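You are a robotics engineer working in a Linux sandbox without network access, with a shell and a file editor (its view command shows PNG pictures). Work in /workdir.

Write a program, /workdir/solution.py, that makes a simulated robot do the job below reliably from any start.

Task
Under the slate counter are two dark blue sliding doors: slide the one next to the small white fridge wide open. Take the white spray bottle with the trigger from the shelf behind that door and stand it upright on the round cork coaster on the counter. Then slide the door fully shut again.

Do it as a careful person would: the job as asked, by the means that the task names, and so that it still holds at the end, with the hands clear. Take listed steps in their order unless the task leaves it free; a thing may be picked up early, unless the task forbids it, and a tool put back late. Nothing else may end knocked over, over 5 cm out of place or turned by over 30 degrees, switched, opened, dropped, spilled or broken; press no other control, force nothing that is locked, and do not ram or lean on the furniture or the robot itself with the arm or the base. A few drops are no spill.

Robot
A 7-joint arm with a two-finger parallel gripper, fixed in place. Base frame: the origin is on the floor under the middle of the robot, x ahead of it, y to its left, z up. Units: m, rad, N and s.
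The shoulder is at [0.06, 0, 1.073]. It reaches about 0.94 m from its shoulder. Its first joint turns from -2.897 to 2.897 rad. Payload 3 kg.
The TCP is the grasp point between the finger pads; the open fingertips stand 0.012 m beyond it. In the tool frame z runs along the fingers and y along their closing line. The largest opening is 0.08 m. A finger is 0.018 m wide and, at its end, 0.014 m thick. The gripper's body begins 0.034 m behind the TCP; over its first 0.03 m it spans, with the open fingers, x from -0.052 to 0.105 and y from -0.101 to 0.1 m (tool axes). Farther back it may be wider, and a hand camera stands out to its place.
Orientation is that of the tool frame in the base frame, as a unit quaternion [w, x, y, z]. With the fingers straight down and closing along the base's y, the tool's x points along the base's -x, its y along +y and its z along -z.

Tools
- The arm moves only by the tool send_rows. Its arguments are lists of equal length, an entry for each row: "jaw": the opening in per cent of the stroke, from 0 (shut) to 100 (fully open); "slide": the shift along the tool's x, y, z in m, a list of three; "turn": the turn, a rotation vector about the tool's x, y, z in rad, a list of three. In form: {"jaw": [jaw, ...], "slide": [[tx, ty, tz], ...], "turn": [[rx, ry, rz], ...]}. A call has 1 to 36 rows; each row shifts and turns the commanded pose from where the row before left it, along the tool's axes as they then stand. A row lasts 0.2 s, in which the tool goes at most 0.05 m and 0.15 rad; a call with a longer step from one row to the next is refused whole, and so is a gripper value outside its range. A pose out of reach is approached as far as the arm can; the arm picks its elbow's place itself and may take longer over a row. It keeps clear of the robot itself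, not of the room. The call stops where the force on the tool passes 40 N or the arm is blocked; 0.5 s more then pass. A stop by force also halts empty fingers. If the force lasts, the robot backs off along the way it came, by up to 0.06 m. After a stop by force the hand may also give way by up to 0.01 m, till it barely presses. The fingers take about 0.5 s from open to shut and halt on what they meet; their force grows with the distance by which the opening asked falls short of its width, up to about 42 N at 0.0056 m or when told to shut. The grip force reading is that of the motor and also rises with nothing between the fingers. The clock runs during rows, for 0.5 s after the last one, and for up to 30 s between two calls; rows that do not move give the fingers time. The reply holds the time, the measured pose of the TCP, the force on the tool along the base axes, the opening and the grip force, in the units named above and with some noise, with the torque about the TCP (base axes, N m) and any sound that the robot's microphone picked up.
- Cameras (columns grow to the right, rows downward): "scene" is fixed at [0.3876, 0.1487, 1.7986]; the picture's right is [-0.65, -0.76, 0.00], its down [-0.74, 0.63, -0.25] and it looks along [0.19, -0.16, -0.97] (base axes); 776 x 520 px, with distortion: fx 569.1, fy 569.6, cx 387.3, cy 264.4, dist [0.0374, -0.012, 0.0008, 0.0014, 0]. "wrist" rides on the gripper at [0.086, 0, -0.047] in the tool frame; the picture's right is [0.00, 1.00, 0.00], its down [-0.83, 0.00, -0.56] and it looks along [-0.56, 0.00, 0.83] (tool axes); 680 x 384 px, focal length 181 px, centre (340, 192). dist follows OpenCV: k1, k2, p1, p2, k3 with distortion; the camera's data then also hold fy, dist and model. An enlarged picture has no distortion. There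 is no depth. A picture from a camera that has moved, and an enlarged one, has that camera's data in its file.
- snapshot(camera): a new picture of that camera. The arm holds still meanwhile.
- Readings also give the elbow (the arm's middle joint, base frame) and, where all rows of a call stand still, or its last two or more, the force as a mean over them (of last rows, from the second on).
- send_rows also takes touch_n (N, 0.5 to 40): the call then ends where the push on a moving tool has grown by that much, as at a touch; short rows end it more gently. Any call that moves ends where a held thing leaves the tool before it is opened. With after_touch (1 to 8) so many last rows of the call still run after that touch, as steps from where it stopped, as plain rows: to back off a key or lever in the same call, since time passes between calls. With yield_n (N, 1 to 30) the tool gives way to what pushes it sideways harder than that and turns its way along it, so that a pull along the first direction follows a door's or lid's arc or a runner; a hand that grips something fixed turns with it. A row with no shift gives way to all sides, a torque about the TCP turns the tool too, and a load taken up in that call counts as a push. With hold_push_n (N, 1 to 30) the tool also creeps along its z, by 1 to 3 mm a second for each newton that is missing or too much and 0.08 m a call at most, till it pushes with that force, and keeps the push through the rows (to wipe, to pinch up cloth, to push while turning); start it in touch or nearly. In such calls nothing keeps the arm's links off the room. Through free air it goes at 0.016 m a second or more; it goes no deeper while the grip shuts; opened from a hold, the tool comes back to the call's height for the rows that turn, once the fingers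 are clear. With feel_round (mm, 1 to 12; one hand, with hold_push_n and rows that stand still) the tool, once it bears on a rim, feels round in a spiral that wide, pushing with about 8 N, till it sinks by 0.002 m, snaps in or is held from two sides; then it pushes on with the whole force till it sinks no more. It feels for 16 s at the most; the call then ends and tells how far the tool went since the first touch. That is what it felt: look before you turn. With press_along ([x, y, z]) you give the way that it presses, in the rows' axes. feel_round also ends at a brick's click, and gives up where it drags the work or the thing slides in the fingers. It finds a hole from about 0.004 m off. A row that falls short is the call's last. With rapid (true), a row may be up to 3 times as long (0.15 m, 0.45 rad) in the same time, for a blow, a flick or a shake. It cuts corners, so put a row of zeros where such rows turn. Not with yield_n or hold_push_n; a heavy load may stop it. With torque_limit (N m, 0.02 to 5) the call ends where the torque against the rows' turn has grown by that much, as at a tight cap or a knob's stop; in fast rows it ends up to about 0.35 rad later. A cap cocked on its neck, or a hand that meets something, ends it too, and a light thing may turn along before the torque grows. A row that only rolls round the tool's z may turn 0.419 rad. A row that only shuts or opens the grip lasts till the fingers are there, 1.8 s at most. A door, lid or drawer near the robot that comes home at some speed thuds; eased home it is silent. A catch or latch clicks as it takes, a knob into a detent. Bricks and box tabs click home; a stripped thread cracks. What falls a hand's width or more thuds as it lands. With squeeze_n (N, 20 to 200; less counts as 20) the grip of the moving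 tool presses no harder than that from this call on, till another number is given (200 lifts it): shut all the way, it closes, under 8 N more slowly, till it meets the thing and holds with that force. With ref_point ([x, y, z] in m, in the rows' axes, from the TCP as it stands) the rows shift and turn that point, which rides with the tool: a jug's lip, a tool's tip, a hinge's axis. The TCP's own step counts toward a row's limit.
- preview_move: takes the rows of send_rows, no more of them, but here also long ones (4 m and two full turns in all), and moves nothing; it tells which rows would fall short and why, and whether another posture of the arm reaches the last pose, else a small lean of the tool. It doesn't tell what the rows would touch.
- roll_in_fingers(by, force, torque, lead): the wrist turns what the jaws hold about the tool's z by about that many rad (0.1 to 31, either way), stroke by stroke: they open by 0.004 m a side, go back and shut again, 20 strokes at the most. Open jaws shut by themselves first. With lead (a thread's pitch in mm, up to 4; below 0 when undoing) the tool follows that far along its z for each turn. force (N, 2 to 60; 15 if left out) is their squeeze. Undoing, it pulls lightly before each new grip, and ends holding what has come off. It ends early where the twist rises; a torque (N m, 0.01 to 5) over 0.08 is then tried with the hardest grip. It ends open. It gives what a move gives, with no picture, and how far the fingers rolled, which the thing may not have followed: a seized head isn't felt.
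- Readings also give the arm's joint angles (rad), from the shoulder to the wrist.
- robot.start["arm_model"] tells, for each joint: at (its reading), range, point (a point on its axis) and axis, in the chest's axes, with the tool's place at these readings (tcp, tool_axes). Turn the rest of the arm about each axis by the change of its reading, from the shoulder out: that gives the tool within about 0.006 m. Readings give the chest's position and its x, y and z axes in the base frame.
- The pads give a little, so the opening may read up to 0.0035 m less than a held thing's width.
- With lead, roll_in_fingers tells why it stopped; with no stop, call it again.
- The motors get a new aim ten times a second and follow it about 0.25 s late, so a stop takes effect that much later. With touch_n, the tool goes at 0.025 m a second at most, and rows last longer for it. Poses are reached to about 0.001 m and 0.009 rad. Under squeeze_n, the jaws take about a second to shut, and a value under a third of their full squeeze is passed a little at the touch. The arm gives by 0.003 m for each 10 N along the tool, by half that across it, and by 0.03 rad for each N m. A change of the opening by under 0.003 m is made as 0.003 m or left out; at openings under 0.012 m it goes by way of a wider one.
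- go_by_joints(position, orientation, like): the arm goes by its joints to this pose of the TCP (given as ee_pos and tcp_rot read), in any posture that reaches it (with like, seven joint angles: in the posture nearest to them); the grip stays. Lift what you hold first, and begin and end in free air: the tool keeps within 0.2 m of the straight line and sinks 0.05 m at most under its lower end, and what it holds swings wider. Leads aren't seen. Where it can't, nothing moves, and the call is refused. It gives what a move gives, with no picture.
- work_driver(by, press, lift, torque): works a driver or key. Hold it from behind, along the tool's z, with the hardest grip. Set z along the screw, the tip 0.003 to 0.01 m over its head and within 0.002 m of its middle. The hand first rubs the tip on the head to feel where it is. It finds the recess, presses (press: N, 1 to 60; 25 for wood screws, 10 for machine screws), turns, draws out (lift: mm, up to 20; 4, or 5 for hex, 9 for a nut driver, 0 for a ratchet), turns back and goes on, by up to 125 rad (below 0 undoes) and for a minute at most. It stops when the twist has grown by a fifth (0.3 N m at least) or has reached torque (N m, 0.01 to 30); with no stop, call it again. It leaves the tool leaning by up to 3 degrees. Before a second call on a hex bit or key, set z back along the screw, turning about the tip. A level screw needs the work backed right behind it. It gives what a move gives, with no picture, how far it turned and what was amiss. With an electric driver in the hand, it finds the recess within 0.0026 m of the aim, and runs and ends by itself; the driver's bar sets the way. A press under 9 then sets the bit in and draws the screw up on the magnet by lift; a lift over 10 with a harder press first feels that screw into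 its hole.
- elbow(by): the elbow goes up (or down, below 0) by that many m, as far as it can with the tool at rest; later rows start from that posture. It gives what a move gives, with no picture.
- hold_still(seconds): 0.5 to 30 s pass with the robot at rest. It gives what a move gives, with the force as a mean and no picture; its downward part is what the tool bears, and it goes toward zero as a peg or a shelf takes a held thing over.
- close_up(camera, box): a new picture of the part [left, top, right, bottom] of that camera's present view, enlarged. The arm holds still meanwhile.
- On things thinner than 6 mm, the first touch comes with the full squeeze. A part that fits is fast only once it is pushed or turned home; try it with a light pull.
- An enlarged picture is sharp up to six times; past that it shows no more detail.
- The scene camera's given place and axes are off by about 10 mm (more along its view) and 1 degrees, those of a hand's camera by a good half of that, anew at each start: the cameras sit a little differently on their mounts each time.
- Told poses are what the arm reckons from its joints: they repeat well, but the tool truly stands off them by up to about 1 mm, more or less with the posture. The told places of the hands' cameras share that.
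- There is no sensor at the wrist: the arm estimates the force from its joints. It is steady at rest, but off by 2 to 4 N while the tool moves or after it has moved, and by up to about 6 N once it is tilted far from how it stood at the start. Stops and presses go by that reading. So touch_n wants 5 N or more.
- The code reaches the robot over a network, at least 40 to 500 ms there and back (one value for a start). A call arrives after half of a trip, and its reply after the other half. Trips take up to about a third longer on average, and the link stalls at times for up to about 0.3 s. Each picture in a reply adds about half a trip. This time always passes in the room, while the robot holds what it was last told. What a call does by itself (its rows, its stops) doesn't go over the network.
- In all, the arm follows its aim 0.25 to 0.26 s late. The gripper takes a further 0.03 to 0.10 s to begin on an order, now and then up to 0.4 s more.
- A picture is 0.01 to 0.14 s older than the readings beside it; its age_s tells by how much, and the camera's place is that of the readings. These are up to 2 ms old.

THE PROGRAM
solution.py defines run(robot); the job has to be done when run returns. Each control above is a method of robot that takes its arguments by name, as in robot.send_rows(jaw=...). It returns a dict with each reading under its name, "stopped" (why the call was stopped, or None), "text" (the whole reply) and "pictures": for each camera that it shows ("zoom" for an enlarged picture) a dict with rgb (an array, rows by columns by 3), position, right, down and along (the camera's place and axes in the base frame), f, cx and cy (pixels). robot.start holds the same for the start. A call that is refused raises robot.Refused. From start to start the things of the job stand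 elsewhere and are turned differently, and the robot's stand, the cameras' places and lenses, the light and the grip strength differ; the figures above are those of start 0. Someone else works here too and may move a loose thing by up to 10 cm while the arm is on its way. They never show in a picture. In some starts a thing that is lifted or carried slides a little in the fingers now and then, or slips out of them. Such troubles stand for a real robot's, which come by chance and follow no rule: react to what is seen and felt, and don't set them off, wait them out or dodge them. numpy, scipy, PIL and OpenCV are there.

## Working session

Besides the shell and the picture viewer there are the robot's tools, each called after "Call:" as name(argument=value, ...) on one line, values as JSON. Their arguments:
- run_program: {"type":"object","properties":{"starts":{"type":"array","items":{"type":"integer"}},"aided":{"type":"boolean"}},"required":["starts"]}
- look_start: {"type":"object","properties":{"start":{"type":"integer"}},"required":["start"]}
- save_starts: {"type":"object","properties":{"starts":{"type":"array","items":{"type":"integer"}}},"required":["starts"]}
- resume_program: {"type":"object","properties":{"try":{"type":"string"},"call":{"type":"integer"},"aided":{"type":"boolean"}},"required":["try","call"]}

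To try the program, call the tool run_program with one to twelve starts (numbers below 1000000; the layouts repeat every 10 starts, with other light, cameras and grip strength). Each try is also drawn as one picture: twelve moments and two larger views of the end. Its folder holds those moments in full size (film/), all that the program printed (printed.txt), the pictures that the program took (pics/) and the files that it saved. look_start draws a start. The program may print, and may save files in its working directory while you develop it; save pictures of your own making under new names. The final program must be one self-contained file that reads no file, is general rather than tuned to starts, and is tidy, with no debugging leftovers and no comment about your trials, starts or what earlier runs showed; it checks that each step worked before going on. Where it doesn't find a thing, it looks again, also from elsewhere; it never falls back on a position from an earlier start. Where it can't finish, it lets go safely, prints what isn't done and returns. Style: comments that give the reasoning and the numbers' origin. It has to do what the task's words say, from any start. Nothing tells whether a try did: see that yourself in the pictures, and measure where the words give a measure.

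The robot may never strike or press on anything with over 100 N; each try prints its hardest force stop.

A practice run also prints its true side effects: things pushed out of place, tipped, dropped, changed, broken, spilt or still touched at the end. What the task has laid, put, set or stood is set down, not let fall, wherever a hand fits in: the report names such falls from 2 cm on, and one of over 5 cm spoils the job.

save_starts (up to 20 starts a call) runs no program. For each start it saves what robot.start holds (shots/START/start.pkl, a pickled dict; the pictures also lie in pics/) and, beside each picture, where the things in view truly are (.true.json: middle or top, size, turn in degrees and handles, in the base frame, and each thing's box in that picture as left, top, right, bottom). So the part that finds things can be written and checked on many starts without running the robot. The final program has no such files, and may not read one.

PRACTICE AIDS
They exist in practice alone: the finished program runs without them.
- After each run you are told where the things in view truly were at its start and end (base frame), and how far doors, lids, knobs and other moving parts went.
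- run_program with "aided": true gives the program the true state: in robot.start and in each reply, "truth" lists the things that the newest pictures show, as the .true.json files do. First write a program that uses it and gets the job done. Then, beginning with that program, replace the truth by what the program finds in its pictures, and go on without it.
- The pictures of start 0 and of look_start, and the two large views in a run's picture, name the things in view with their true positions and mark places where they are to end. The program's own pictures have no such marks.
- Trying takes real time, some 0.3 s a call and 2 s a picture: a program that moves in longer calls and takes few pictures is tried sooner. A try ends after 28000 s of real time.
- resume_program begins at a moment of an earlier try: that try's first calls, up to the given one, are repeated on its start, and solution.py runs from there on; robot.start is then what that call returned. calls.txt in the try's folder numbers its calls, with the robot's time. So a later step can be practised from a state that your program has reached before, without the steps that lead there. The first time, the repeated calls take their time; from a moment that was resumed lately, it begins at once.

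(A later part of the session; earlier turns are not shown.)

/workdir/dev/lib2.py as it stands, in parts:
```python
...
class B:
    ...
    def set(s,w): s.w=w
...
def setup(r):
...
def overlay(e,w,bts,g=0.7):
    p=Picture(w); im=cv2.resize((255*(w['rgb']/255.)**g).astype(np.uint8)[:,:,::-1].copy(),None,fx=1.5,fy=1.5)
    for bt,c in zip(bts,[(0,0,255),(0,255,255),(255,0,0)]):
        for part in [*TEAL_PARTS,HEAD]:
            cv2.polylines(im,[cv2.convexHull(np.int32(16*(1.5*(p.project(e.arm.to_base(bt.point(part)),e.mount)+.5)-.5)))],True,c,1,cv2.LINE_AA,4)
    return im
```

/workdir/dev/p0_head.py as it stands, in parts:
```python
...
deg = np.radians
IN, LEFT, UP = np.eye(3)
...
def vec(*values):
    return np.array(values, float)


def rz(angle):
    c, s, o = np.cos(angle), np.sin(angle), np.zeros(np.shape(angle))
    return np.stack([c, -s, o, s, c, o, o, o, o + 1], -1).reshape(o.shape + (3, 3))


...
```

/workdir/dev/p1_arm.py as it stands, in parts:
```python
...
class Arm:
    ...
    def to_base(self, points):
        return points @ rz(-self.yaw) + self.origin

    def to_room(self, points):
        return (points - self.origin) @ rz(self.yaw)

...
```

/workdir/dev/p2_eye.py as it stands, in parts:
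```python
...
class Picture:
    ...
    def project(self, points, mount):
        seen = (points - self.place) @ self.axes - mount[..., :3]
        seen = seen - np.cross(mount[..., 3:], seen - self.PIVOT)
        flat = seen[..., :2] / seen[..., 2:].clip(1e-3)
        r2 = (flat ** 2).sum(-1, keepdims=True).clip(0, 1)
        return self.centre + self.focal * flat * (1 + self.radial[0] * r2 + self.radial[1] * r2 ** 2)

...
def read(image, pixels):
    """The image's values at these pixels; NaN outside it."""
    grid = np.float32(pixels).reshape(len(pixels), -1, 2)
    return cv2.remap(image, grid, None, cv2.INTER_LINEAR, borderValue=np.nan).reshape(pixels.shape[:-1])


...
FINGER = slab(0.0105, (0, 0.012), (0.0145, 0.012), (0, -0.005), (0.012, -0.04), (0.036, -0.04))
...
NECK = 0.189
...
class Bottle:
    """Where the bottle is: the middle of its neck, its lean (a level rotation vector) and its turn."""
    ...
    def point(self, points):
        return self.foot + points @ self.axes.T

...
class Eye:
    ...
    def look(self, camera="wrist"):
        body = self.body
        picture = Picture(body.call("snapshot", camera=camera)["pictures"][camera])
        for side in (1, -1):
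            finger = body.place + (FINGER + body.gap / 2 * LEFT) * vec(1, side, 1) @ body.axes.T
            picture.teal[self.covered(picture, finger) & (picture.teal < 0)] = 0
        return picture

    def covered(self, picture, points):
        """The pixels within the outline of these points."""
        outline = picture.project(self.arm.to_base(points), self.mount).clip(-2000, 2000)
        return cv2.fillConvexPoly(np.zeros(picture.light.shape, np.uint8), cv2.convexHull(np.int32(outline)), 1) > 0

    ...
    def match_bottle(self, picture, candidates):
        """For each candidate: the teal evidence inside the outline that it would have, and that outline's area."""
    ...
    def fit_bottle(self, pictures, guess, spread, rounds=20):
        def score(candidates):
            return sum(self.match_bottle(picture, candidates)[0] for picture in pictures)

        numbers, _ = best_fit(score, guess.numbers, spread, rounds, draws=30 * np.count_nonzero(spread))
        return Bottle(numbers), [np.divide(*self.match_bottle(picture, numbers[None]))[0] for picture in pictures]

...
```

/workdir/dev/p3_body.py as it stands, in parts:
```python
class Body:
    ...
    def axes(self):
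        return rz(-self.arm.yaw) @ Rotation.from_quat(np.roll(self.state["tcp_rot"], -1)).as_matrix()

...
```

```bash
cd /workdir; cat dev/data.py dev/sum.py; for d in runs/014_start4[1345] runs/015_start60; do echo $d; grep -n -B3 -A12 "touch_n': 6" $d/trace.txt | grep -v COASTER | cut -c1-150 | tail -14; done
```

```text
import pickle, numpy as np, cv2, glob
from scipy.spatial.transform import Rotation
def load(run):
    o,y,s,L=pickle.load(open(f'/workdir/runs/{run}/log.pkl','rb')); pics=[]
    for t,r,p,q,gap in L:
        for k,c in r.get('pictures',{}).items():
            c=dict(c); c['kind']=k; c['tcp']=np.array(p); c['axes']=Rotation.from_quat(np.roll(q,-1)).as_matrix(); c['gap']=gap; c['truth']=r.get('truth'); pics.append(c)
    return np.array(o),y,s,pics
import sys,re,glob,numpy as np
np.set_printoptions(precision=0,suppress=True,linewidth=200)
num=lambda s:np.array([float(x) for x in re.findall(r'-?\d+\.?\d*(?:e-?\d+)?',s)])
for r in sorted(glob.glob('/workdir/runs/%s_*'%sys.argv[1])):
    T=open(r+'/trace.txt').read().split('\n')
    g=lambda k:[l for l in T if l.strip().startswith(k)]
    sv=[num(l.split(']')[0]).min() for l in g('survey')]; ap=[num(l.split(']')[0])[-1] for l in g('approach')]
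    he=[num(l)[0] for l in g('held')]; sl=[num(l)[-1]*1e3 for l in g('held')]
    cs=[(l.split()[1],num(l)) for l in g('coaster')]
    mv=[l for l in T if ' cl ' in l]
    cl=min(num(l.split(' cl ')[1])[0] for l in mv); sk=min(num(l.split(' cl ')[1])[1] for l in mv)
    F=max(np.linalg.norm(num(l.split(' F ')[1].split(']')[0])) for l in mv)
    tl=max([num(l.split('tilt')[1])[0] for l in g('BOTTLE')] or [-1])
    out='%-8s sv %s ap %.2f held %.2f slid %.0f cl %.3f sl %.2f F %.0f tilt %d '%(r.split('_')[1],' '.join('%.2f'%x for x in sv),min(ap or [9]),min(he or [9]),min(sl or [0]),cl,sk,F,tl)
    out+=' '.join('%s %.2f'%(k[:2],v[0]) for k,v in cs)
    if g('COASTER') and g('BOTTLE') and cs:
        c=num(g('COASTER')[-1])[:2]; b=num(g('BOTTLE')[-1]); t=np.radians(b[3]); f=b[:2]-0.0025*np.array([-np.sin(t),np.cos(t)])
        w=[v for k,v in cs if k=='wrist']; u=[v for k,v in cs if k=='under']
        if w and u: out+=' | est %s foot %s seen %s'%((w[-1][1:3]-c)*1e3,(f-c)*1e3,(u[-1][4:6]-u[-1][1:3])*1e3)
    print(re.sub(r'\.([ \]])',r'\1',out), 'REF' if g('REFUSED') else '', [l.split('sound')[-1][:60] for l in T if 'sound' in l or 'hear' in l] or '')
runs/014_start41
112-        BOTTLE [0.1835 0.2513 1.064 ] yaw -20.1 tilt 1 [0.93 1.2 ] rel [ 0.0033 -0.0007 -0.0527]
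113:76 send_ro 102.2 [0.1804 0.2515 1.1041] F [ 5.2 -1.6 -4.9] gap 0.03 q [ 0.44  0.18  0.25  2.12 -2.57  0.87 -0.46] cl 0.137 sl 0.29 {'touch_n': 6} 
114-        BOTTLE [0.1835 0.2513 1.051 ] yaw -20.1 tilt 1 [0.92 1.19] rel [ 0.0031 -0.0001 -0.0531]
115-77 snapshot
116-   held 0.9 [ 0.1811  0.2511  1.1046 -0.0004  0.0037 -0.3349] [ 0.0008 -0.0004  0.0005]
117-78 send_ro 105.5 [0.1796 0.2523 1.1041] F [ 4.4 -1.1  0.1] gap 0.04 q [ 0.44  0.18  0.25  2.12 -2.57  0.87 -0.46] cl 0.137 sl 0.29 {}  
118-        BOTTLE [0.1856 0.2492 1.051 ] yaw -20.1 tilt 0 [0.92 1.19] rel [ 0.0059 -0.0031 -0.0531]
119-79 send_ro 106.3 [0.1798 0.2525 1.1031] F [ 4.7 -1.4 -0.5] gap 0.04 q [ 0.44  0.18  0.25  2.12 -2.57  0.87 -0.46] cl 0.137 sl 0.29 {'touch_n': 8} 
120-80 send_ro 107.8 [0.1799 0.2525 1.1031] F [ 4.5 -1.3 -0.5] gap 0.07 q [ 0.44  0.18  0.25  2.12 -2.57  0.87 -0.46] cl 0.137 sl 0.29 {}  
121-81 send_ro 109.6 [0.1281 0.2824 1.1029] F [ 6.  -1.6 -0.5] gap 0.07 q [ 0.46  0.04  0.28  2.31 -2.52  0.92 -0.44] cl 0.137 sl 0.34 {}  
122-82 go_by_j 110.5 [0.1122 0.2918 1.1052] F [ 4.5 -1.  -1.6] gap 0.07 q [ 0.47 -0.02  0.29  2.37 -2.49  0.92 -0.43] cl 0.141 sl 0.37 off 0.10  
123-83 go_by_j 111.8 [0.043  0.3319 1.1049] F [ 1.3 -2.1 -1.4] gap 0.07 q [ 0.52 -0.22  0.34  2.59 -2.39  0.95 -0.42] cl 0.101 sl 0.45 off 0.03  
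124-84 go_by_j 112.7 [0.0188 0.3454 1.1049] F [ 3.5 -1.  -0.5] gap 0.07 q [ 0.54 -0.3   0.36  2.66 -2.34  0.95 -0.43] cl 0.088 sl 0.38 off 0.01  
125-85 go_by_j 114.6 [-0.0257  0.2787  1.2868] F [ 3.2 -0.9 -0.8] gap 0.07 q [ 0.99 -0.7  -0.28  2.61 -2.48  0.75 -0.91] cl 0.131 sl 0.38 off 0.05  
runs/014_start43
152-101 send_ro 145.5 [0.1642 0.2583 1.1178] F [-2.9 -3.8 -7.1] gap 0.03 q [-0.15  0.47  0.04  1.58 -2.18  0.51 -0.84] cl 0.149 sl 0.68 {'touch_n': 8}
153-        BOTTLE [0.167  0.2602 1.062 ] yaw -22.9 tilt 2 [0.93 1.2 ] rel [ 0.0028  0.0019 -0.0558]
154:102 send_ro 147.9 [0.1641 0.2586 1.1074] F [-3.8 -2.5 -1.9] gap 0.03 q [-0.15  0.48  0.04  1.59 -2.2   0.52 -0.82] cl 0.148 sl 0.66 {'touch_n': 6}
155-        BOTTLE [0.167  0.2602 1.051 ] yaw -22.9 tilt 2 [0.92 1.19] rel [ 0.0029  0.0016 -0.0564]
157-103 snapshot
158-   held 0.91 [ 0.1644  0.2586  1.1056  0.0032  0.0012 -0.4079] [ 0.0004 -0.     -0.0018]
159-104 send_ro 150.3 [0.1641 0.2585 1.1073] F [-2.8 -3.7  1.1] gap 0.04 q [-0.15  0.48  0.04  1.59 -2.21  0.52 -0.8 ] cl 0.148 sl 0.65 {}  
160-        BOTTLE [0.171  0.2592 1.051 ] yaw -22.9 tilt 0 [0.92 1.19] rel [ 0.0069  0.0007 -0.0563]
161-105 send_ro 151.3 [0.1642 0.2583 1.1035] F [-2.2 -3.8  0.8] gap 0.04 q [-0.15  0.49  0.04  1.59 -2.22  0.53 -0.79] cl 0.148 sl 0.64 {'touch_n': 8}
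162-106 send_ro 153.0 [0.1642 0.2583 1.1035] F [-2.2 -3.9  0.8] gap 0.07 q [-0.15  0.49  0.04  1.59 -2.22  0.53 -0.79] cl 0.148 sl 0.64 {}  
163-107 send_ro 154.8 [0.111  0.289  1.1032] F [-2.3 -3.7  0.2] gap 0.07 q [-0.11  0.32  0.05  1.84 -2.25  0.61 -0.72] cl 0.159 sl 0.61 {}  
164-108 go_by_j 155.9 [0.0915 0.2996 1.107 ] F [-3.  -4.4  0.9] gap 0.07 q [ 0.06  0.26 -0.09  1.93 -2.3   0.67 -0.65] cl 0.163 sl 0.57 off 0.00  
165-109 go_by_j 157.1 [0.0438 0.3273 1.1065] F [-2.9 -3.1  1.6] gap 0.07 q [ 0.1   0.13 -0.07  2.11 -2.27  0.75 -0.64] cl 0.170 sl 0.59 off 0.03  
166-110 go_by_j 158.1 [0.0203 0.3409 1.1062] F [-2.3 -3.   0.5] gap 0.07 q [ 0.12  0.07 -0.06  2.2  -2.26  0.78 -0.65] cl 0.175 sl 0.61 off 0.02  
runs/014_start44
102-        BOTTLE [0.1427 0.2497 1.063 ] yaw -9.9 tilt 3 [0.93 1.2 ] rel [ 0.0059  0.0007 -0.054 ]
103:70 send_ro 93.5 [0.1375 0.2487 1.106 ] F [ 2.  -1.1 -3.6] gap 0.03 q [ 0.72  0.39 -0.58  1.99 -2.27  1.05 -0.43] cl 0.105 sl 0.59 {'touch_n': 6} s
104-        BOTTLE [0.1437 0.2497 1.052 ] yaw -9.9 tilt 3 [0.92 1.19] rel [ 0.0062  0.001  -0.054 ]
105-71 snapshot
106-   held 0.93 [ 0.1388  0.2464  1.1059 -0.0001  0.     -0.1562] [ 0.0013 -0.0024 -0.0001]
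107-72 send_ro 95.6 [0.1366 0.2484 1.106 ] F [ 2.8 -1.7 -0.1] gap 0.04 q [ 0.72  0.39 -0.58  1.99 -2.27  1.05 -0.42] cl 0.105 sl 0.59 {}  
108-        BOTTLE [0.1507 0.2477 1.051 ] yaw -10.9 tilt 0 [0.92 1.19] rel [ 0.0141 -0.0007 -0.055 ]
109-73 send_ro 96.6 [0.1367 0.2486 1.1026] F [ 2.3 -1.4  0.7] gap 0.04 q [ 0.72  0.4  -0.57  1.99 -2.27  1.05 -0.42] cl 0.102 sl 0.59 {'touch_n': 8}  
110-74 send_ro 98.2 [0.1368 0.2485 1.1026] F [ 1.7 -0.8  0.6] gap 0.07 q [ 0.72  0.4  -0.57  1.99 -2.26  1.05 -0.42] cl 0.103 sl 0.60 {}  
111-75 send_ro 100.0 [0.0846 0.2787 1.1027] F [ 2.6  0.1 -0.4] gap 0.07 q [ 0.8   0.26 -0.55  2.16 -2.24  1.17 -0.46] cl 0.113 sl 0.63 {}  
112-76 go_by_j 100.9 [0.0645 0.2905 1.1048] F [ 1.9 -0.9 -0.4] gap 0.07 q [ 0.83  0.21 -0.53  2.22 -2.22  1.2  -0.49] cl 0.120 sl 0.65 off 0.08  
113-77 go_by_j 101.9 [0.0163 0.3183 1.1051] F [ 3.2 -1.1  0.1] gap 0.07 q [ 0.99  0.1  -0.58  2.35 -2.16  1.3  -0.53] cl 0.137 sl 0.68 off 0.06  
114-78 go_by_j 103.6 [-0.0293  0.2757  1.1054] F [ 2.1 -0.8 -0.2] gap 0.07 q [ 0.85 -0.3  -0.69  2.51 -2.51  0.69 -0.65] cl 0.159 sl 0.35 off 0.01  
115-79 snapshot
runs/014_start45
148-        BOTTLE [0.097  0.2824 1.062 ] yaw -54.1 tilt 2 [0.92 1.2 ] rel [ 0.0061 -0.0011 -0.0638]
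149:101 send_ro 172.0 [0.0915 0.2827 1.1158] F [ 3.7  1.  -3.1] gap 0.03 q [-0.58  0.5   0.93  1.91 -2.17  1.39 -0.93] cl 0.139 sl 0.69 {'touch_n': 6}
150-        BOTTLE [0.098  0.2814 1.052 ] yaw -54.1 tilt 2 [0.92 1.19] rel [ 0.0065 -0.0013 -0.0638]
151-102 snapshot
152-        BOTTLE [0.097  0.2814 1.052 ] yaw -54.1 tilt 2 [0.92 1.19] rel [ 0.0055 -0.0013 -0.0638]
153-   held 0.92 [ 0.0929  0.282   1.1071  0.0044 -0.0044 -0.9653] [ 0.0014 -0.0007 -0.0087]
154-103 send_ro 174.9 [0.0911 0.2831 1.1153] F [ 4.6  0.7 -3. ] gap 0.04 q [-0.58  0.5   0.92  1.91 -2.17  1.39 -0.94] cl 0.139 sl 0.69 {}  
155-        BOTTLE [0.099  0.2844 1.051 ] yaw -52.1 tilt 1 [0.92 1.19] rel [ 0.0079  0.0013 -0.0643]
156-104 send_ro 176.7 [0.0908 0.2831 1.1035] F [5.2 2.1 3.1] gap 0.04 q [-0.56  0.52  0.91  1.92 -2.19  1.4  -0.92] cl 0.139 sl 0.68 {'touch_n': 8}  
157-        BOTTLE [0.1    0.2834 1.051 ] yaw -52.1 tilt 0 [0.92 1.19] rel [ 0.0092  0.0003 -0.0525]
158-105 send_ro 178.5 [0.0908 0.2828 1.1036] F [3.9 2.3 2.4] gap 0.07 q [-0.56  0.52  0.91  1.92 -2.18  1.4  -0.92] cl 0.139 sl 0.68 {}  
159-106 send_ro 180.5 [0.0476 0.3245 1.1037] F [3.3 0.5 1.3] gap 0.07 q [-0.54  0.43  0.96  2.03 -2.09  1.46 -0.87] cl 0.135 sl 0.77 {}  
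160-107 go_by_j 181.6 [0.0301 0.3435 1.1136] F [3.3 1.4 0.9] gap 0.07 q [-0.51  0.38  0.97  2.07 -2.06  1.51 -0.87] cl 0.132 sl 0.80 off 0.07  
161-108 go_by_j 182.7 [0.0099 0.3644 1.1144] F [ 3.9 -1.1 -0.1] gap 0.07 q [-0.49  0.35  0.99  2.11 -2.01  1.54 -0.86] cl 0.130 sl 0.85 off 0.05  
runs/015_start60
186-        BOTTLE [0.0992 0.2484 1.062 ] yaw -36.1 tilt 0 [0.93 1.2 ] rel [ 0.0004  0.0015 -0.0648]
187:124 send_ro 184.2 [0.0984 0.2468 1.1154] F [ 3.5  0.7 -4. ] gap 0.03 q [-0.48  0.34  0.83  2.05 -2.06  1.36 -0.87] cl 0.142 sl 0.80 {'touch_n': 6}
188-        BOTTLE [0.0992 0.2484 1.051 ] yaw -36.1 tilt 0 [0.92 1.19] rel [ 0.0008  0.0016 -0.0644]
189-125 snapshot
190-   held 0.88 [ 0.0982  0.2468  1.1049  0.0019  0.0024 -0.6422] [-0.0002 -0.     -0.0105]
191-126 send_ro 186.6 [0.0985 0.2469 1.1153] F [3.2 0.7 0. ] gap 0.04 q [-0.48  0.34  0.83  2.04 -2.06  1.36 -0.87] cl 0.142 sl 0.80 {}  
192-        BOTTLE [0.1022 0.2514 1.051 ] yaw -37.1 tilt 0 [0.92 1.19] rel [ 0.0037  0.0045 -0.0643]
193-127 send_ro 188.1 [0.0986 0.2478 1.1025] F [3.3 0.5 2.2] gap 0.04 q [-0.47  0.36  0.81  2.05 -2.08  1.38 -0.85] cl 0.142 sl 0.79 {'touch_n': 8}  
194-        BOTTLE [0.1012 0.2514 1.051 ] yaw -37.1 tilt 0 [0.92 1.19] rel [ 0.0026  0.0036 -0.0515]
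195-128 send_ro 189.7 [0.0986 0.2471 1.1026] F [1.7 0.2 1.1] gap 0.06 q [-0.47  0.36  0.81  2.05 -2.08  1.38 -0.85] cl 0.142 sl 0.79 {}  
196-        BOTTLE [0.1022 0.2514 1.051 ] yaw -37.1 tilt 0 [0.92 1.19] rel [ 0.0036  0.0043 -0.0516]
197-129 send_ro 191.5 [0.056  0.289  1.1027] F [2.7 1.3 0.9] gap 0.06 q [-0.43  0.27  0.86  2.15 -1.97  1.44 -0.83] cl 0.138 sl 0.89 {}  
198-130 go_by_j 192.9 [0.0372 0.3066 1.1155] F [ 2.9 -0.2 -0.4] gap 0.06 q [-0.73  0.37  1.25  2.19 -2.02  1.59 -0.89] cl 0.125 sl 0.84 off 0.02  
199-131 go_by_j 193.9 [-0.002   0.3458  1.116 ] F [2.6 0.2 0.2] gap 0.06 q [-0.74  0.36  1.37  2.25 -1.95  1.69 -0.88] cl 0.117 sl 0.79 off 0.04  
```

```bash
cd /workdir; cat > dev/an29.py <<'E'
exec(open('/workdir/dev/lib2.py').read())
s,P,b,e,a=setup('015_start69')
W=[p for p in P if p['kind']=='wrist' and abs(a.to_room(p['tcp'])[2]-1.105)<0.01 and p['gap']>0.04][:3]
bt=Bottle([0.1922,0.2875,1.1048,0,0,-0.19])
rows=[]
for w in W:
    b.set(w); pic=e.look()
    print(np.divide(*e.match_bottle(pic,bt.numbers[None]))*100)
    im=overlay(e,w,[bt],1.0)
    t=cv2.resize(np.uint8(127*(pic.teal+1)),None,fx=1.5,fy=1.5)
    raw=cv2.resize(w['rgb'][:,:,::-1].copy(),None,fx=1.5,fy=1.5)
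    sl=np.s_[20:300,330:700]
    rows.append(np.hstack([raw[sl],im[sl],cv2.cvtColor(t,cv2.COLOR_GRAY2BGR)[sl]]))
cv2.imwrite('/workdir/dev/m.png',np.vstack(rows))
E
python dev/an29.py
```

```text
[37.7]
[42.1]
[11.1]
```

View /workdir/dev/m.png

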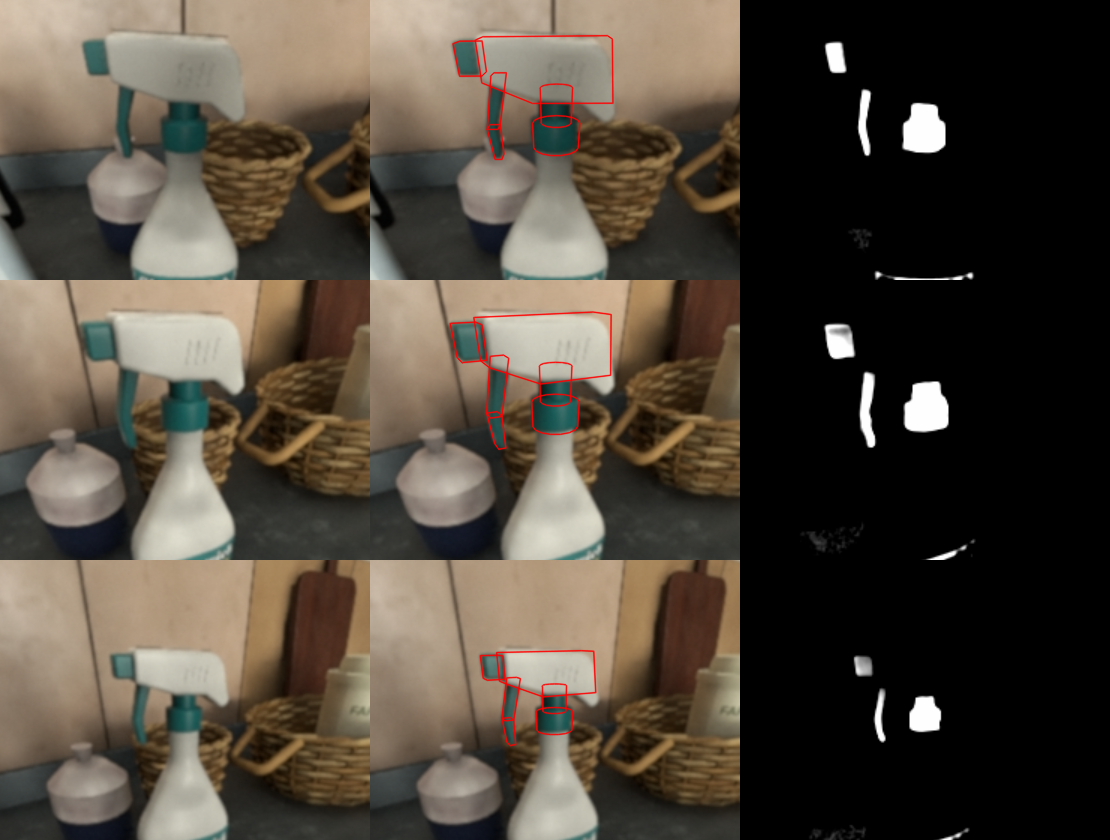

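```bash
cd /workdir; cat > dev/an30.py <<'E'
exec(open('/workdir/dev/lib2.py').read())
np.set_printoptions(precision=2)
for d in sorted(glob.glob('/workdir/runs/01[345]_*')):
    r=d.split('/')[-1]
    if not os.path.exists(d+'/log.pkl'): continue
    s,P,b,e,a=setup(r)
    out=[]
    for w in P:
        if w['kind']!='wrist': continue
        t=[t for t in w['truth'] or [] if t['name']=='desengordurante bottle']
        if not t or t[0]['tilt']>1 or w['gap']<0.031: continue
        t=t[0]; c=a.to_room(np.array(t['centre'])); yaw=deg(t['yaw']+90)-a.yaw
        g=Bottle([*(c-0.0025*rz(yaw)@LEFT+ (NECK-0.135)*UP),0,0,yaw])
        if a.to_room(w['tcp'])[0]<-0.04 and c[2]<0.8 and w['gap']<0.03: continue
        b.set(w); pic=e.look()
        px=pic.project(a.to_base(g.point(np.array([[0,0,0.2166]]))),e.mount)[0]
        if not(20<px[0]<660 and 10<px[1]<370): continue
        if np.divide(*e.match_bottle(pic,g.numbers[None]))[0]<-0.8: continue
        f,(q,)=e.fit_bottle([pic],g,[0.002,0.002,0.001,0,0,0.05],rounds=8)
        rgb=cv2.GaussianBlur(np.float32(w['rgb']),(0,0),0.7)+12
        T=(np.minimum(rgb[...,1],rgb[...,2])-rgb[...,0])/rgb[...,1]
        pts=pic.project(a.to_base(f.point(np.array([[0,0,0.2166],[0,0,0.17],[0,0.052,0.26]]))),e.mount)
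        vals=[np.median(T[int(y)-1:int(y)+2,int(x)-1:int(x)+2]) if 2<x<677 and 2<y<381 else np.nan for x,y in pts]
        area=e.match_bottle(pic,f.numbers[None])[1][0]
        pic.teal=cv2.dilate(pic.teal,np.ones((3,3)))
        qs=[np.divide(*e.match_bottle(pic,(f.numbers+dd)[None]))[0] for dd in ([0]*6,[0,0.01,0,0,0,0],[0.02,0,0,0,0,0],[0,0,0,0,0,np.pi])]
        out.append([c[2]>0.8,q,*qs,*vals,area])
    o=np.array(out)
    for k in (0,1):
        m=o[o[:,0]==k]
        if len(m): print(r,'shelf' if k==0 else 'count',len(m),'q %.2f dil %.2f | side10 %.2f deep20 %.2f flip %.2f | collar %.2f neck %.2f nozzle %.2f'%(m[:,1].min(),m[:,2].min(),m[:,3].max(),m[:,4].max(),m[:,5].max(),np.nanmin(m[:,6]),np.nanmax(m[:,7]),np.nanmin(m[:,8])))
E
time python dev/an30.py
```

```text
013_start0 shelf 4 q 0.87 dil 0.98 | side10 -0.05 deep20 0.77 flip 0.20 | collar 0.41 neck -0.02 nozzle 0.32
013_start0 count 2 q 0.73 dil 0.93 | side10 -0.07 deep20 0.74 flip 0.04 | collar 0.50 neck -0.04 nozzle 0.09
013_start13 shelf 9 q 0.76 dil 0.88 | side10 0.37 deep20 0.73 flip 0.75 | collar 0.37 neck -0.04 nozzle 0.37
013_start13 count 2 q 0.78 dil 0.94 | side10 -0.06 deep20 0.61 flip 0.09 | collar 0.44 neck -0.06 nozzle 0.37
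013_start22 shelf 4 q 0.73 dil 0.94 | side10 -0.10 deep20 0.81 flip 0.15 | collar 0.28 neck -0.09 nozzle 0.21
013_start22 count 2 q 0.73 dil 0.92 | side10 -0.10 deep20 0.51 flip 0.11 | collar 0.38 neck -0.07 nozzle 0.36
013_start5 shelf 8 q 0.82 dil 0.90 | side10 0.21 deep20 0.47 flip 0.45 | collar -0.01 neck -0.02 nozzle 0.31
013_start5 count 2 q 0.77 dil 0.93 | side10 0.23 deep20 0.74 flip -0.13 | collar 0.48 neck -0.03 nozzle -0.04
014_start41 shelf 4 q 0.85 dil 0.94 | side10 -0.08 deep20 0.85 flip 0.14 | collar 0.32 neck 0.03 nozzle 0.29
014_start41 count 2 q 0.82 dil 0.98 | side10 -0.08 deep20 0.62 flip 0.09 | collar 0.42 neck 0.03 nozzle 0.43
014_start43 shelf 9 q 0.82 dil 0.91 | side10 0.32 deep20 0.83 flip 0.77 | collar 0.21 neck 0.02 nozzle 0.37
014_start43 count 2 q 0.86 dil 0.98 | side10 -0.02 deep20 0.70 flip 0.08 | collar 0.47 neck 0.01 nozzle 0.44
014_start44 shelf 4 q 0.93 dil 0.99 | side10 0.05 deep20 0.68 flip 0.26 | collar 0.43 neck 0.07 nozzle 0.28
014_start44 count 2 q 0.87 dil 0.99 | side10 -0.07 deep20 0.80 flip 0.15 | collar 0.47 neck 0.06 nozzle 0.43
014_start45 shelf 8 q 0.85 dil 0.92 | side10 0.43 deep20 0.63 flip 0.66 | collar 0.40 neck 0.02 nozzle 0.42
014_start45 count 2 q 0.84 dil 0.97 | side10 0.20 deep20 0.79 flip -0.13 | collar 0.47 neck 0.02 nozzle 0.00
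014_start46 shelf 4 q 0.81 dil 0.97 | side10 -0.09 deep20 0.83 flip 0.17 | collar 0.41 neck -0.02 nozzle 0.35
014_start46 count 2 q 0.76 dil 0.93 | side10 -0.06 deep20 0.69 flip 0.11 | collar 0.52 neck -0.03 nozzle 0.46
014_start47 shelf 4 q 0.71 dil 0.89 | side10 -0.13 deep20 0.77 flip 0.15 | collar 0.33 neck -0.03 nozzle 0.23
014_start47 count 2 q 0.71 dil 0.89 | side10 -0.11 deep20 0.75 flip 0.04 | collar 0.40 neck -0.03 nozzle 0.06
014_start48 shelf 4 q 0.77 dil 0.89 | side10 -0.09 deep20 0.78 flip 0.12 | collar 0.29 neck -0.10 nozzle 0.23
014_start48 count 2 q 0.73 dil 0.93 | side10 -0.14 deep20 0.66 flip 0.08 | collar 0.41 neck -0.12 nozzle 0.41
014_start49 shelf 4 q 0.57 dil 0.81 | side10 -0.15 deep20 0.72 flip 0.13 | collar 0.27 neck -0.14 nozzle 0.16
014_start49 count 2 q 0.65 dil 0.86 | side10 -0.11 deep20 0.65 flip 0.06 | collar 0.39 neck -0.15 nozzle 0.41
014_start52 shelf 4 q 0.70 dil 0.91 | side10 -0.12 deep20 0.80 flip 0.15 | collar 0.29 neck 0.04 nozzle 0.28
014_start52 count 2 q 0.71 dil 0.91 | side10 -0.05 deep20 0.48 flip 0.11 | collar 0.48 neck 0.01 nozzle 0.17
014_start53 shelf 9 q 0.65 dil 0.84 | side10 0.24 deep20 0.67 flip 0.46 | collar 0.24 neck -0.10 nozzle 0.26
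014_start53 count 2 q 0.74 dil 0.93 | side10 -0.01 deep20 0.67 flip 0.05 | collar 0.32 neck -0.12 nozzle -0.11
015_start60 shelf 4 q 0.73 dil 0.97 | side10 -0.13 deep20 0.72 flip 0.20 | collar 0.34 neck -0.08 nozzle 0.28
015_start60 count 7 q 0.68 dil 0.87 | side10 -0.03 deep20 0.69 flip 0.13 | collar 0.42 neck -0.09 nozzle -0.08
015_start61 shelf 7 q 0.48 dil 0.78 | side10 0.26 deep20 0.70 flip 0.14 | collar 0.22 neck -0.09 nozzle 0.18
015_start61 count 2 q 0.67 dil 0.87 | side10 -0.07 deep20 0.23 flip 0.08 | collar 0.34 neck -0.11 nozzle -0.10
015_start62 shelf 4 q 0.68 dil 0.94 | side10 -0.11 deep20 0.77 flip 0.14 | collar 0.29 neck -0.08 nozzle 0.28
015_start63 shelf 12 q 0.61 dil 0.85 | side10 0.36 deep20 0.77 flip 0.58 | collar 0.36 neck -0.03 nozzle 0.30
015_start63 count 2 q 0.75 dil 0.95 | side10 0.20 deep20 0.26 flip 0.36 | collar 0.41 neck -0.03 nozzle 0.50
015_start64 shelf 4 q 0.93 dil 0.99 | side10 0.05 deep20 0.72 flip 0.26 | collar 0.47 neck 0.06 nozzle 0.33
015_start66 shelf 4 q 0.87 dil 0.98 | side10 -0.06 deep20 0.85 flip 0.15 | collar 0.38 neck -0.03 nozzle 0.31
015_start69 shelf 14 q 0.28 dil 0.58 | side10 0.36 deep20 0.50 flip 0.27 | collar 0.32 neck -0.06 nozzle 0.18
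015_start69 count 17 q 0.40 dil 0.71 | side10 -0.06 deep20 0.54 flip 0.09 | collar 0.33 neck -0.08 nozzle 0.21
real	0m42.343s
user	0m41.602s
sys	0m5.074s
```

```bash
cd /workdir; cat > dev/an31.py <<'E'
exec(open('/workdir/dev/lib2.py').read())
np.set_printoptions(precision=2)
ims=[]
for d in sorted(glob.glob('/workdir/runs/01[345]_*')):
    r=d.split('/')[-1]
    if not os.path.exists(d+'/log.pkl'): continue
    s,P,b,e,a=setup(r)
    out=[]
    for w in P:
        if w['kind']!='wrist': continue
        t=[t for t in w['truth'] or [] if t['name']=='desengordurante bottle']
        if not t or t[0]['tilt']>1 or w['gap']<0.031: continue
        t=t[0]; c=a.to_room(np.array(t['centre'])); yaw=deg(t['yaw']+90)-a.yaw
        g=Bottle([*(c-0.0025*rz(yaw)@LEFT+ (NECK-0.135)*UP),0,0,yaw])
        b.set(w); pic=e.look()
        if np.divide(*e.match_bottle(pic,g.numbers[None]))[0]<-0.3: continue
        rgb=cv2.GaussianBlur(np.float32(w['rgb']),(0,0),0.7)+12
        pts=pic.project(a.to_base(g.point(np.array([[0,0,0.2166],[0,0,0.16]]))),e.mount)
        if not all(2<x<677 and 2<y<381 for x,y in pts): continue
        col,neck=[np.median(rgb[int(y)-1:int(y)+2,int(x)-1:int(x)+2],(0,1)) for x,y in pts]
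        hd=np.median(rgb[374:,150:530],(0,1))
        T=lambda c:(min(c[1],c[2])-c[0])/c[1]
        out.append([c[2]>0.8,T(col),T(neck),T(hd),T(col/hd),T(neck/hd),hd.mean()])
        if len(out)==1: ims.append(cv2.resize(w['rgb'][:,:,::-1],None,fx=.5,fy=.5))
    o=np.array(out)
    print(r,*[ '| %s col %.2f..%.2f neck %.2f..%.2f hand %.2f..%.2f (%3d) => col %.2f neck %.2f..%.2f'%('SC'[k],m[:,1].min(),m[:,1].max(),m[:,2].min(),m[:,2].max(),m[:,3].min(),m[:,3].max(),m[:,6].min(),m[:,4].min(),m[:,5].min(),m[:,5].max()) for k in (0,1) for m in [o[o[:,0]==k]] if len(m)])
ims=ims[:20]
cv2.imwrite('/workdir/dev/m.png',np.vstack([np.hstack(ims[i:i+4]) for i in range(0,20,4)]))
E
time python dev/an31.py
```

```text
013_start0 | S col 0.45..0.52 neck -0.06..-0.03 hand -0.27..-0.00 ( 71) => col 0.45 neck -0.02..0.06 | C col 0.49..0.57 neck -0.05..-0.04 hand -0.07..-0.05 ( 90) => col 0.50 neck -0.01..0.01
013_start13 | S col 0.34..0.57 neck -0.08..-0.04 hand -0.08..-0.01 ( 61) => col 0.32 neck -0.06..0.03 | C col 0.46..0.51 neck -0.06..-0.05 hand -0.09..-0.08 ( 87) => col 0.48 neck 0.01..0.01
013_start22 | S col 0.30..0.44 neck -0.11..-0.08 hand -0.08..-0.05 ( 80) => col 0.35 neck -0.06..-0.01 | C col 0.39..0.52 neck -0.07..-0.06 hand -0.13..-0.12 (170) => col 0.44 neck 0.03..0.04
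013_start5 | S col -0.01..0.55 neck -0.05..-0.02 hand -0.03..0.04 ( 52) => col -0.05 neck -0.10..0.01 | C col 0.45..0.54 neck -0.04..-0.03 hand 0.01..0.03 ( 75) => col 0.43 neck -0.08..-0.04
014_start41 | S col 0.31..0.51 neck 0.02..0.03 hand -0.36..0.07 ( 59) => col 0.26 neck -0.08..0.18 | C col 0.46..0.49 neck 0.02..0.02 hand 0.05..0.05 ( 62) => col 0.43 neck -0.05..-0.05
014_start43 | S col 0.39..0.59 neck 0.00..0.02 hand 0.01..0.03 (111) => col 0.38 neck -0.04..0.01 | C col 0.48..0.53 neck 0.01..0.02 hand 0.00..0.01 (185) => col 0.48 neck -0.00..0.01
014_start44 | S col 0.59..0.64 neck 0.07..0.09 hand -0.17..0.08 ( 62) => col 0.56 neck -0.02..0.13 | C col 0.54..0.65 neck 0.06..0.06 hand 0.08..0.08 ( 91) => col 0.50 neck -0.03..-0.03
014_start45 | S col 0.36..0.59 neck 0.01..0.03 hand -0.36..0.07 ( 57) => col 0.39 neck -0.11..0.15 | C col 0.46..0.54 neck 0.01..0.02 hand 0.04..0.04 ( 90) => col 0.44 neck -0.03..-0.02
014_start46 | S col 0.41..0.50 neck -0.05..-0.02 hand -0.01..-0.00 (128) => col 0.41 neck -0.05..-0.02 | C col 0.51..0.56 neck -0.03..-0.02 hand -0.03..-0.03 (167) => col 0.51 neck 0.01..0.01
014_start47 | S col 0.34..0.51 neck -0.05..-0.03 hand -0.39..0.03 ( 67) => col 0.31 neck -0.07..0.12 | C col 0.35..0.51 neck -0.04..-0.04 hand 0.02..0.02 ( 83) => col 0.34 neck -0.07..-0.06
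014_start48 | S col 0.30..0.39 neck -0.14..-0.12 hand -0.11..-0.09 ( 58) => col 0.37 neck -0.05..-0.02 | C col 0.36..0.49 neck -0.13..-0.12 hand -0.13..-0.13 (155) => col 0.45 neck -0.00..0.01
014_start49 | S col 0.28..0.36 neck -0.18..-0.14 hand -0.14..-0.13 ( 74) => col 0.35 neck -0.04..-0.02 | C col 0.35..0.57 neck -0.15..-0.15 hand -0.16..-0.15 (158) => col 0.43 neck 0.00..0.01
014_start52 | S col 0.30..0.53 neck -0.02..0.03 hand 0.02..0.02 ( 84) => col 0.29 neck -0.08..-0.01 | C col 0.48..0.49 neck 0.01..0.01 hand -0.00..0.00 (177) => col 0.48 neck 0.01..0.01
014_start53 | S col 0.27..0.55 neck -0.15..-0.09 hand -0.08..-0.04 ( 56) => col 0.31 neck -0.10..-0.02 | C col 0.33..0.42 neck -0.12..-0.12 hand -0.14..-0.12 ( 79) => col 0.40 neck -0.00..0.01
015_start60 | S col 0.31..0.46 neck -0.12..-0.08 hand -0.47..-0.00 ( 63) => col 0.32 neck -0.08..0.14 | C col 0.42..0.58 neck -0.10..-0.09 hand -0.08..-0.04 ( 85) => col 0.47 neck -0.06..-0.02
015_start61 | S col 0.24..0.43 neck -0.13..-0.09 hand -0.10..-0.09 ( 67) => col 0.31 neck -0.05..0.00 | C col 0.44..0.53 neck -0.11..-0.11 hand -0.21..-0.21 (118) => col 0.55 neck 0.05..0.06
015_start62 | S col 0.29..0.53 neck -0.09..-0.09 hand -0.07..-0.06 ( 88) => col 0.34 neck -0.03..-0.02
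015_start63 | S col 0.39..0.63 neck -0.06..-0.03 hand -0.07..-0.02 ( 80) => col 0.39 neck -0.04..0.01 | C col 0.41..0.60 neck -0.04..-0.03 hand -0.05..-0.04 (203) => col 0.42 neck 0.01..0.01
015_start64 | S col 0.52..0.58 neck 0.04..0.06 hand -0.27..0.07 ( 71) => col 0.51 neck -0.01..0.13
015_start66 | S col 0.42..0.53 neck -0.06..-0.03 hand -0.02..-0.01 (115) => col 0.43 neck -0.05..-0.01
015_start69 | S col 0.31..0.61 neck -0.11..-0.06 hand -0.07..-0.04 ( 74) => col 0.35 neck -0.05..0.00 | C col 0.33..0.58 neck -0.10..-0.08 hand -0.11..-0.09 (155) => col 0.38 neck 0.01..0.02
real	0m1.859s
user	0m1.686s
sys	0m0.247s
```

View /workdir/dev/m.png

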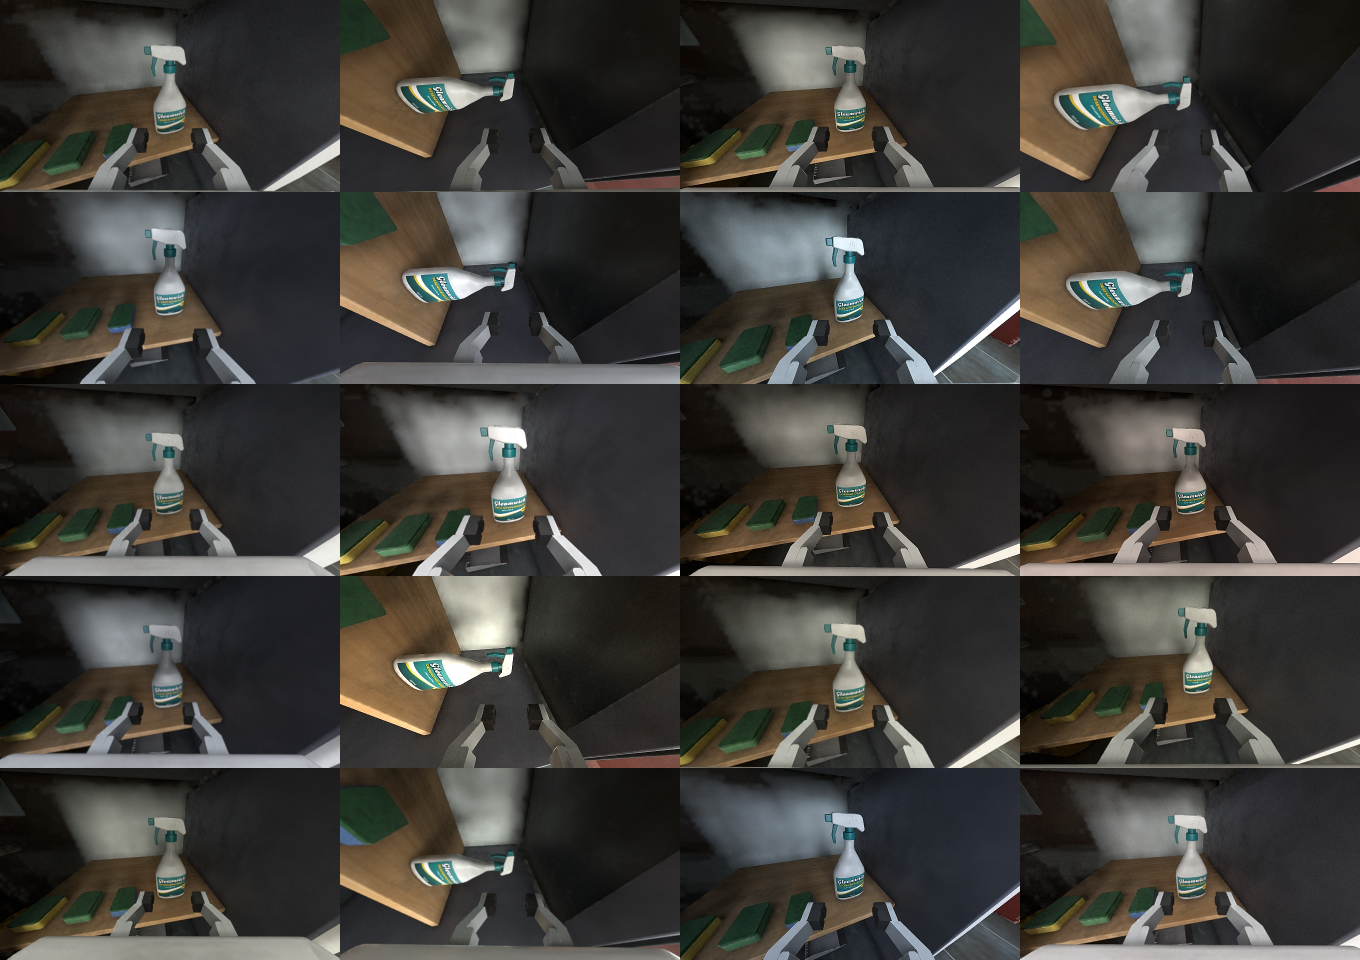

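```bash
cd /workdir; python - <<'E'
s=open('dev/an31.py').read()
s=s.replace("hd=np.median(rgb[374:,150:530],(0,1))","""m=sum(e.covered(pic,b.place + (FINGER + b.gap / 2 * LEFT) * vec(1, side, 1) @ b.axes.T) for side in (1,-1))>0
        f=rgb[m]; l=f.sum(1); hd=np.median(f[l>np.median(l)],0)""")
open('dev/an31.py','w').write(s)
E
python dev/an31.py
```

```text
013_start0 | S col 0.45..0.52 neck -0.06..-0.03 hand -0.16..-0.01 ( 87) => col 0.45 neck -0.02..0.08 | C col 0.49..0.57 neck -0.05..-0.04 hand -0.03..-0.01 (136) => col 0.49 neck -0.04..-0.01
013_start13 | S col 0.34..0.57 neck -0.08..-0.04 hand -0.05..-0.01 ( 79) => col 0.36 neck -0.04..0.00 | C col 0.46..0.51 neck -0.06..-0.05 hand -0.07..-0.05 (135) => col 0.47 neck -0.00..0.02
013_start22 | S col 0.30..0.44 neck -0.11..-0.08 hand -0.20..-0.07 ( 79) => col 0.35 neck -0.01..0.06 | C col 0.39..0.52 neck -0.07..-0.06 hand -0.09..-0.09 (179) => col 0.43 neck 0.01..0.02
013_start5 | S col -0.01..0.55 neck -0.05..-0.02 hand -0.00..0.02 (108) => col -0.02 neck -0.05..-0.03 | C col 0.45..0.54 neck -0.04..-0.03 hand 0.00..0.00 (160) => col 0.44 neck -0.04..-0.03
014_start41 | S col 0.31..0.51 neck 0.02..0.03 hand -0.10..0.02 ( 64) => col 0.31 neck -0.01..0.03 | C col 0.46..0.49 neck 0.02..0.02 hand 0.04..0.04 (124) => col 0.44 neck -0.03..-0.03
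014_start43 | S col 0.39..0.59 neck 0.00..0.02 hand 0.00..0.03 (105) => col 0.38 neck -0.04..0.01 | C col 0.48..0.53 neck 0.01..0.02 hand 0.01..0.02 (188) => col 0.47 neck -0.01..-0.00
014_start44 | S col 0.59..0.64 neck 0.07..0.09 hand -0.06..0.08 ( 70) => col 0.56 neck -0.03..0.10 | C col 0.54..0.65 neck 0.06..0.06 hand 0.07..0.07 (192) => col 0.51 neck -0.03..-0.02
014_start45 | S col 0.36..0.59 neck 0.01..0.03 hand -0.00..0.04 ( 88) => col 0.33 neck -0.05..0.02 | C col 0.46..0.54 neck 0.01..0.02 hand 0.03..0.03 (193) => col 0.44 neck -0.04..-0.02
014_start46 | S col 0.41..0.50 neck -0.05..-0.02 hand -0.00..0.02 (116) => col 0.41 neck -0.07..-0.02 | C col 0.51..0.56 neck -0.03..-0.02 hand -0.02..-0.02 (167) => col 0.51 neck -0.01..-0.01
014_start47 | S col 0.34..0.51 neck -0.05..-0.03 hand -0.22..-0.00 ( 85) => col 0.34 neck -0.03..0.11 | C col 0.35..0.51 neck -0.04..-0.04 hand -0.01..-0.01 (178) => col 0.35 neck -0.04..-0.03
014_start48 | S col 0.30..0.39 neck -0.14..-0.12 hand -0.17..-0.09 ( 59) => col 0.36 neck -0.04..0.01 | C col 0.36..0.49 neck -0.13..-0.12 hand -0.12..-0.11 (158) => col 0.44 neck -0.02..-0.00
014_start49 | S col 0.28..0.36 neck -0.18..-0.14 hand -0.20..-0.11 ( 69) => col 0.34 neck -0.06..0.02 | C col 0.35..0.57 neck -0.15..-0.15 hand -0.15..-0.15 (164) => col 0.43 neck -0.00..-0.00
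014_start52 | S col 0.30..0.53 neck -0.02..0.03 hand -0.01..0.03 ( 80) => col 0.28 neck -0.05..0.02 | C col 0.48..0.49 neck 0.01..0.01 hand 0.01..0.01 (179) => col 0.47 neck -0.01..-0.00
014_start53 | S col 0.27..0.55 neck -0.15..-0.09 hand -0.14..-0.07 ( 62) => col 0.33 neck -0.08..0.02 | C col 0.33..0.42 neck -0.12..-0.12 hand -0.09..-0.09 (178) => col 0.40 neck -0.03..-0.02
015_start60 | S col 0.31..0.46 neck -0.12..-0.08 hand -0.15..-0.05 ( 97) => col 0.36 neck -0.04..0.05 | C col 0.42..0.58 neck -0.10..-0.09 hand -0.06..-0.06 (185) => col 0.47 neck -0.05..-0.03
015_start61 | S col 0.24..0.43 neck -0.13..-0.09 hand -0.26..-0.07 ( 72) => col 0.31 neck -0.02..0.05 | C col 0.44..0.53 neck -0.11..-0.11 hand -0.15..-0.14 (134) => col 0.54 neck 0.02..0.03
015_start62 | S col 0.29..0.53 neck -0.09..-0.09 hand -0.10..-0.06 ( 82) => col 0.34 neck -0.03..0.01
015_start63 | S col 0.39..0.63 neck -0.06..-0.03 hand -0.07..-0.00 ( 75) => col 0.38 neck -0.06..0.02 | C col 0.41..0.60 neck -0.04..-0.03 hand -0.03..-0.02 (205) => col 0.41 neck -0.01..-0.01
015_start64 | S col 0.52..0.58 neck 0.04..0.06 hand -0.03..0.08 ( 81) => col 0.50 neck -0.04..0.05
015_start66 | S col 0.42..0.53 neck -0.06..-0.03 hand -0.01..-0.00 (106) => col 0.42 neck -0.06..-0.02
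015_start69 | S col 0.31..0.61 neck -0.11..-0.06 hand -0.24..-0.04 ( 74) => col 0.35 neck -0.03..0.06 | C col 0.33..0.58 neck -0.10..-0.08 hand -0.08..-0.07 (159) => col 0.37 neck -0.02..-0.00
```

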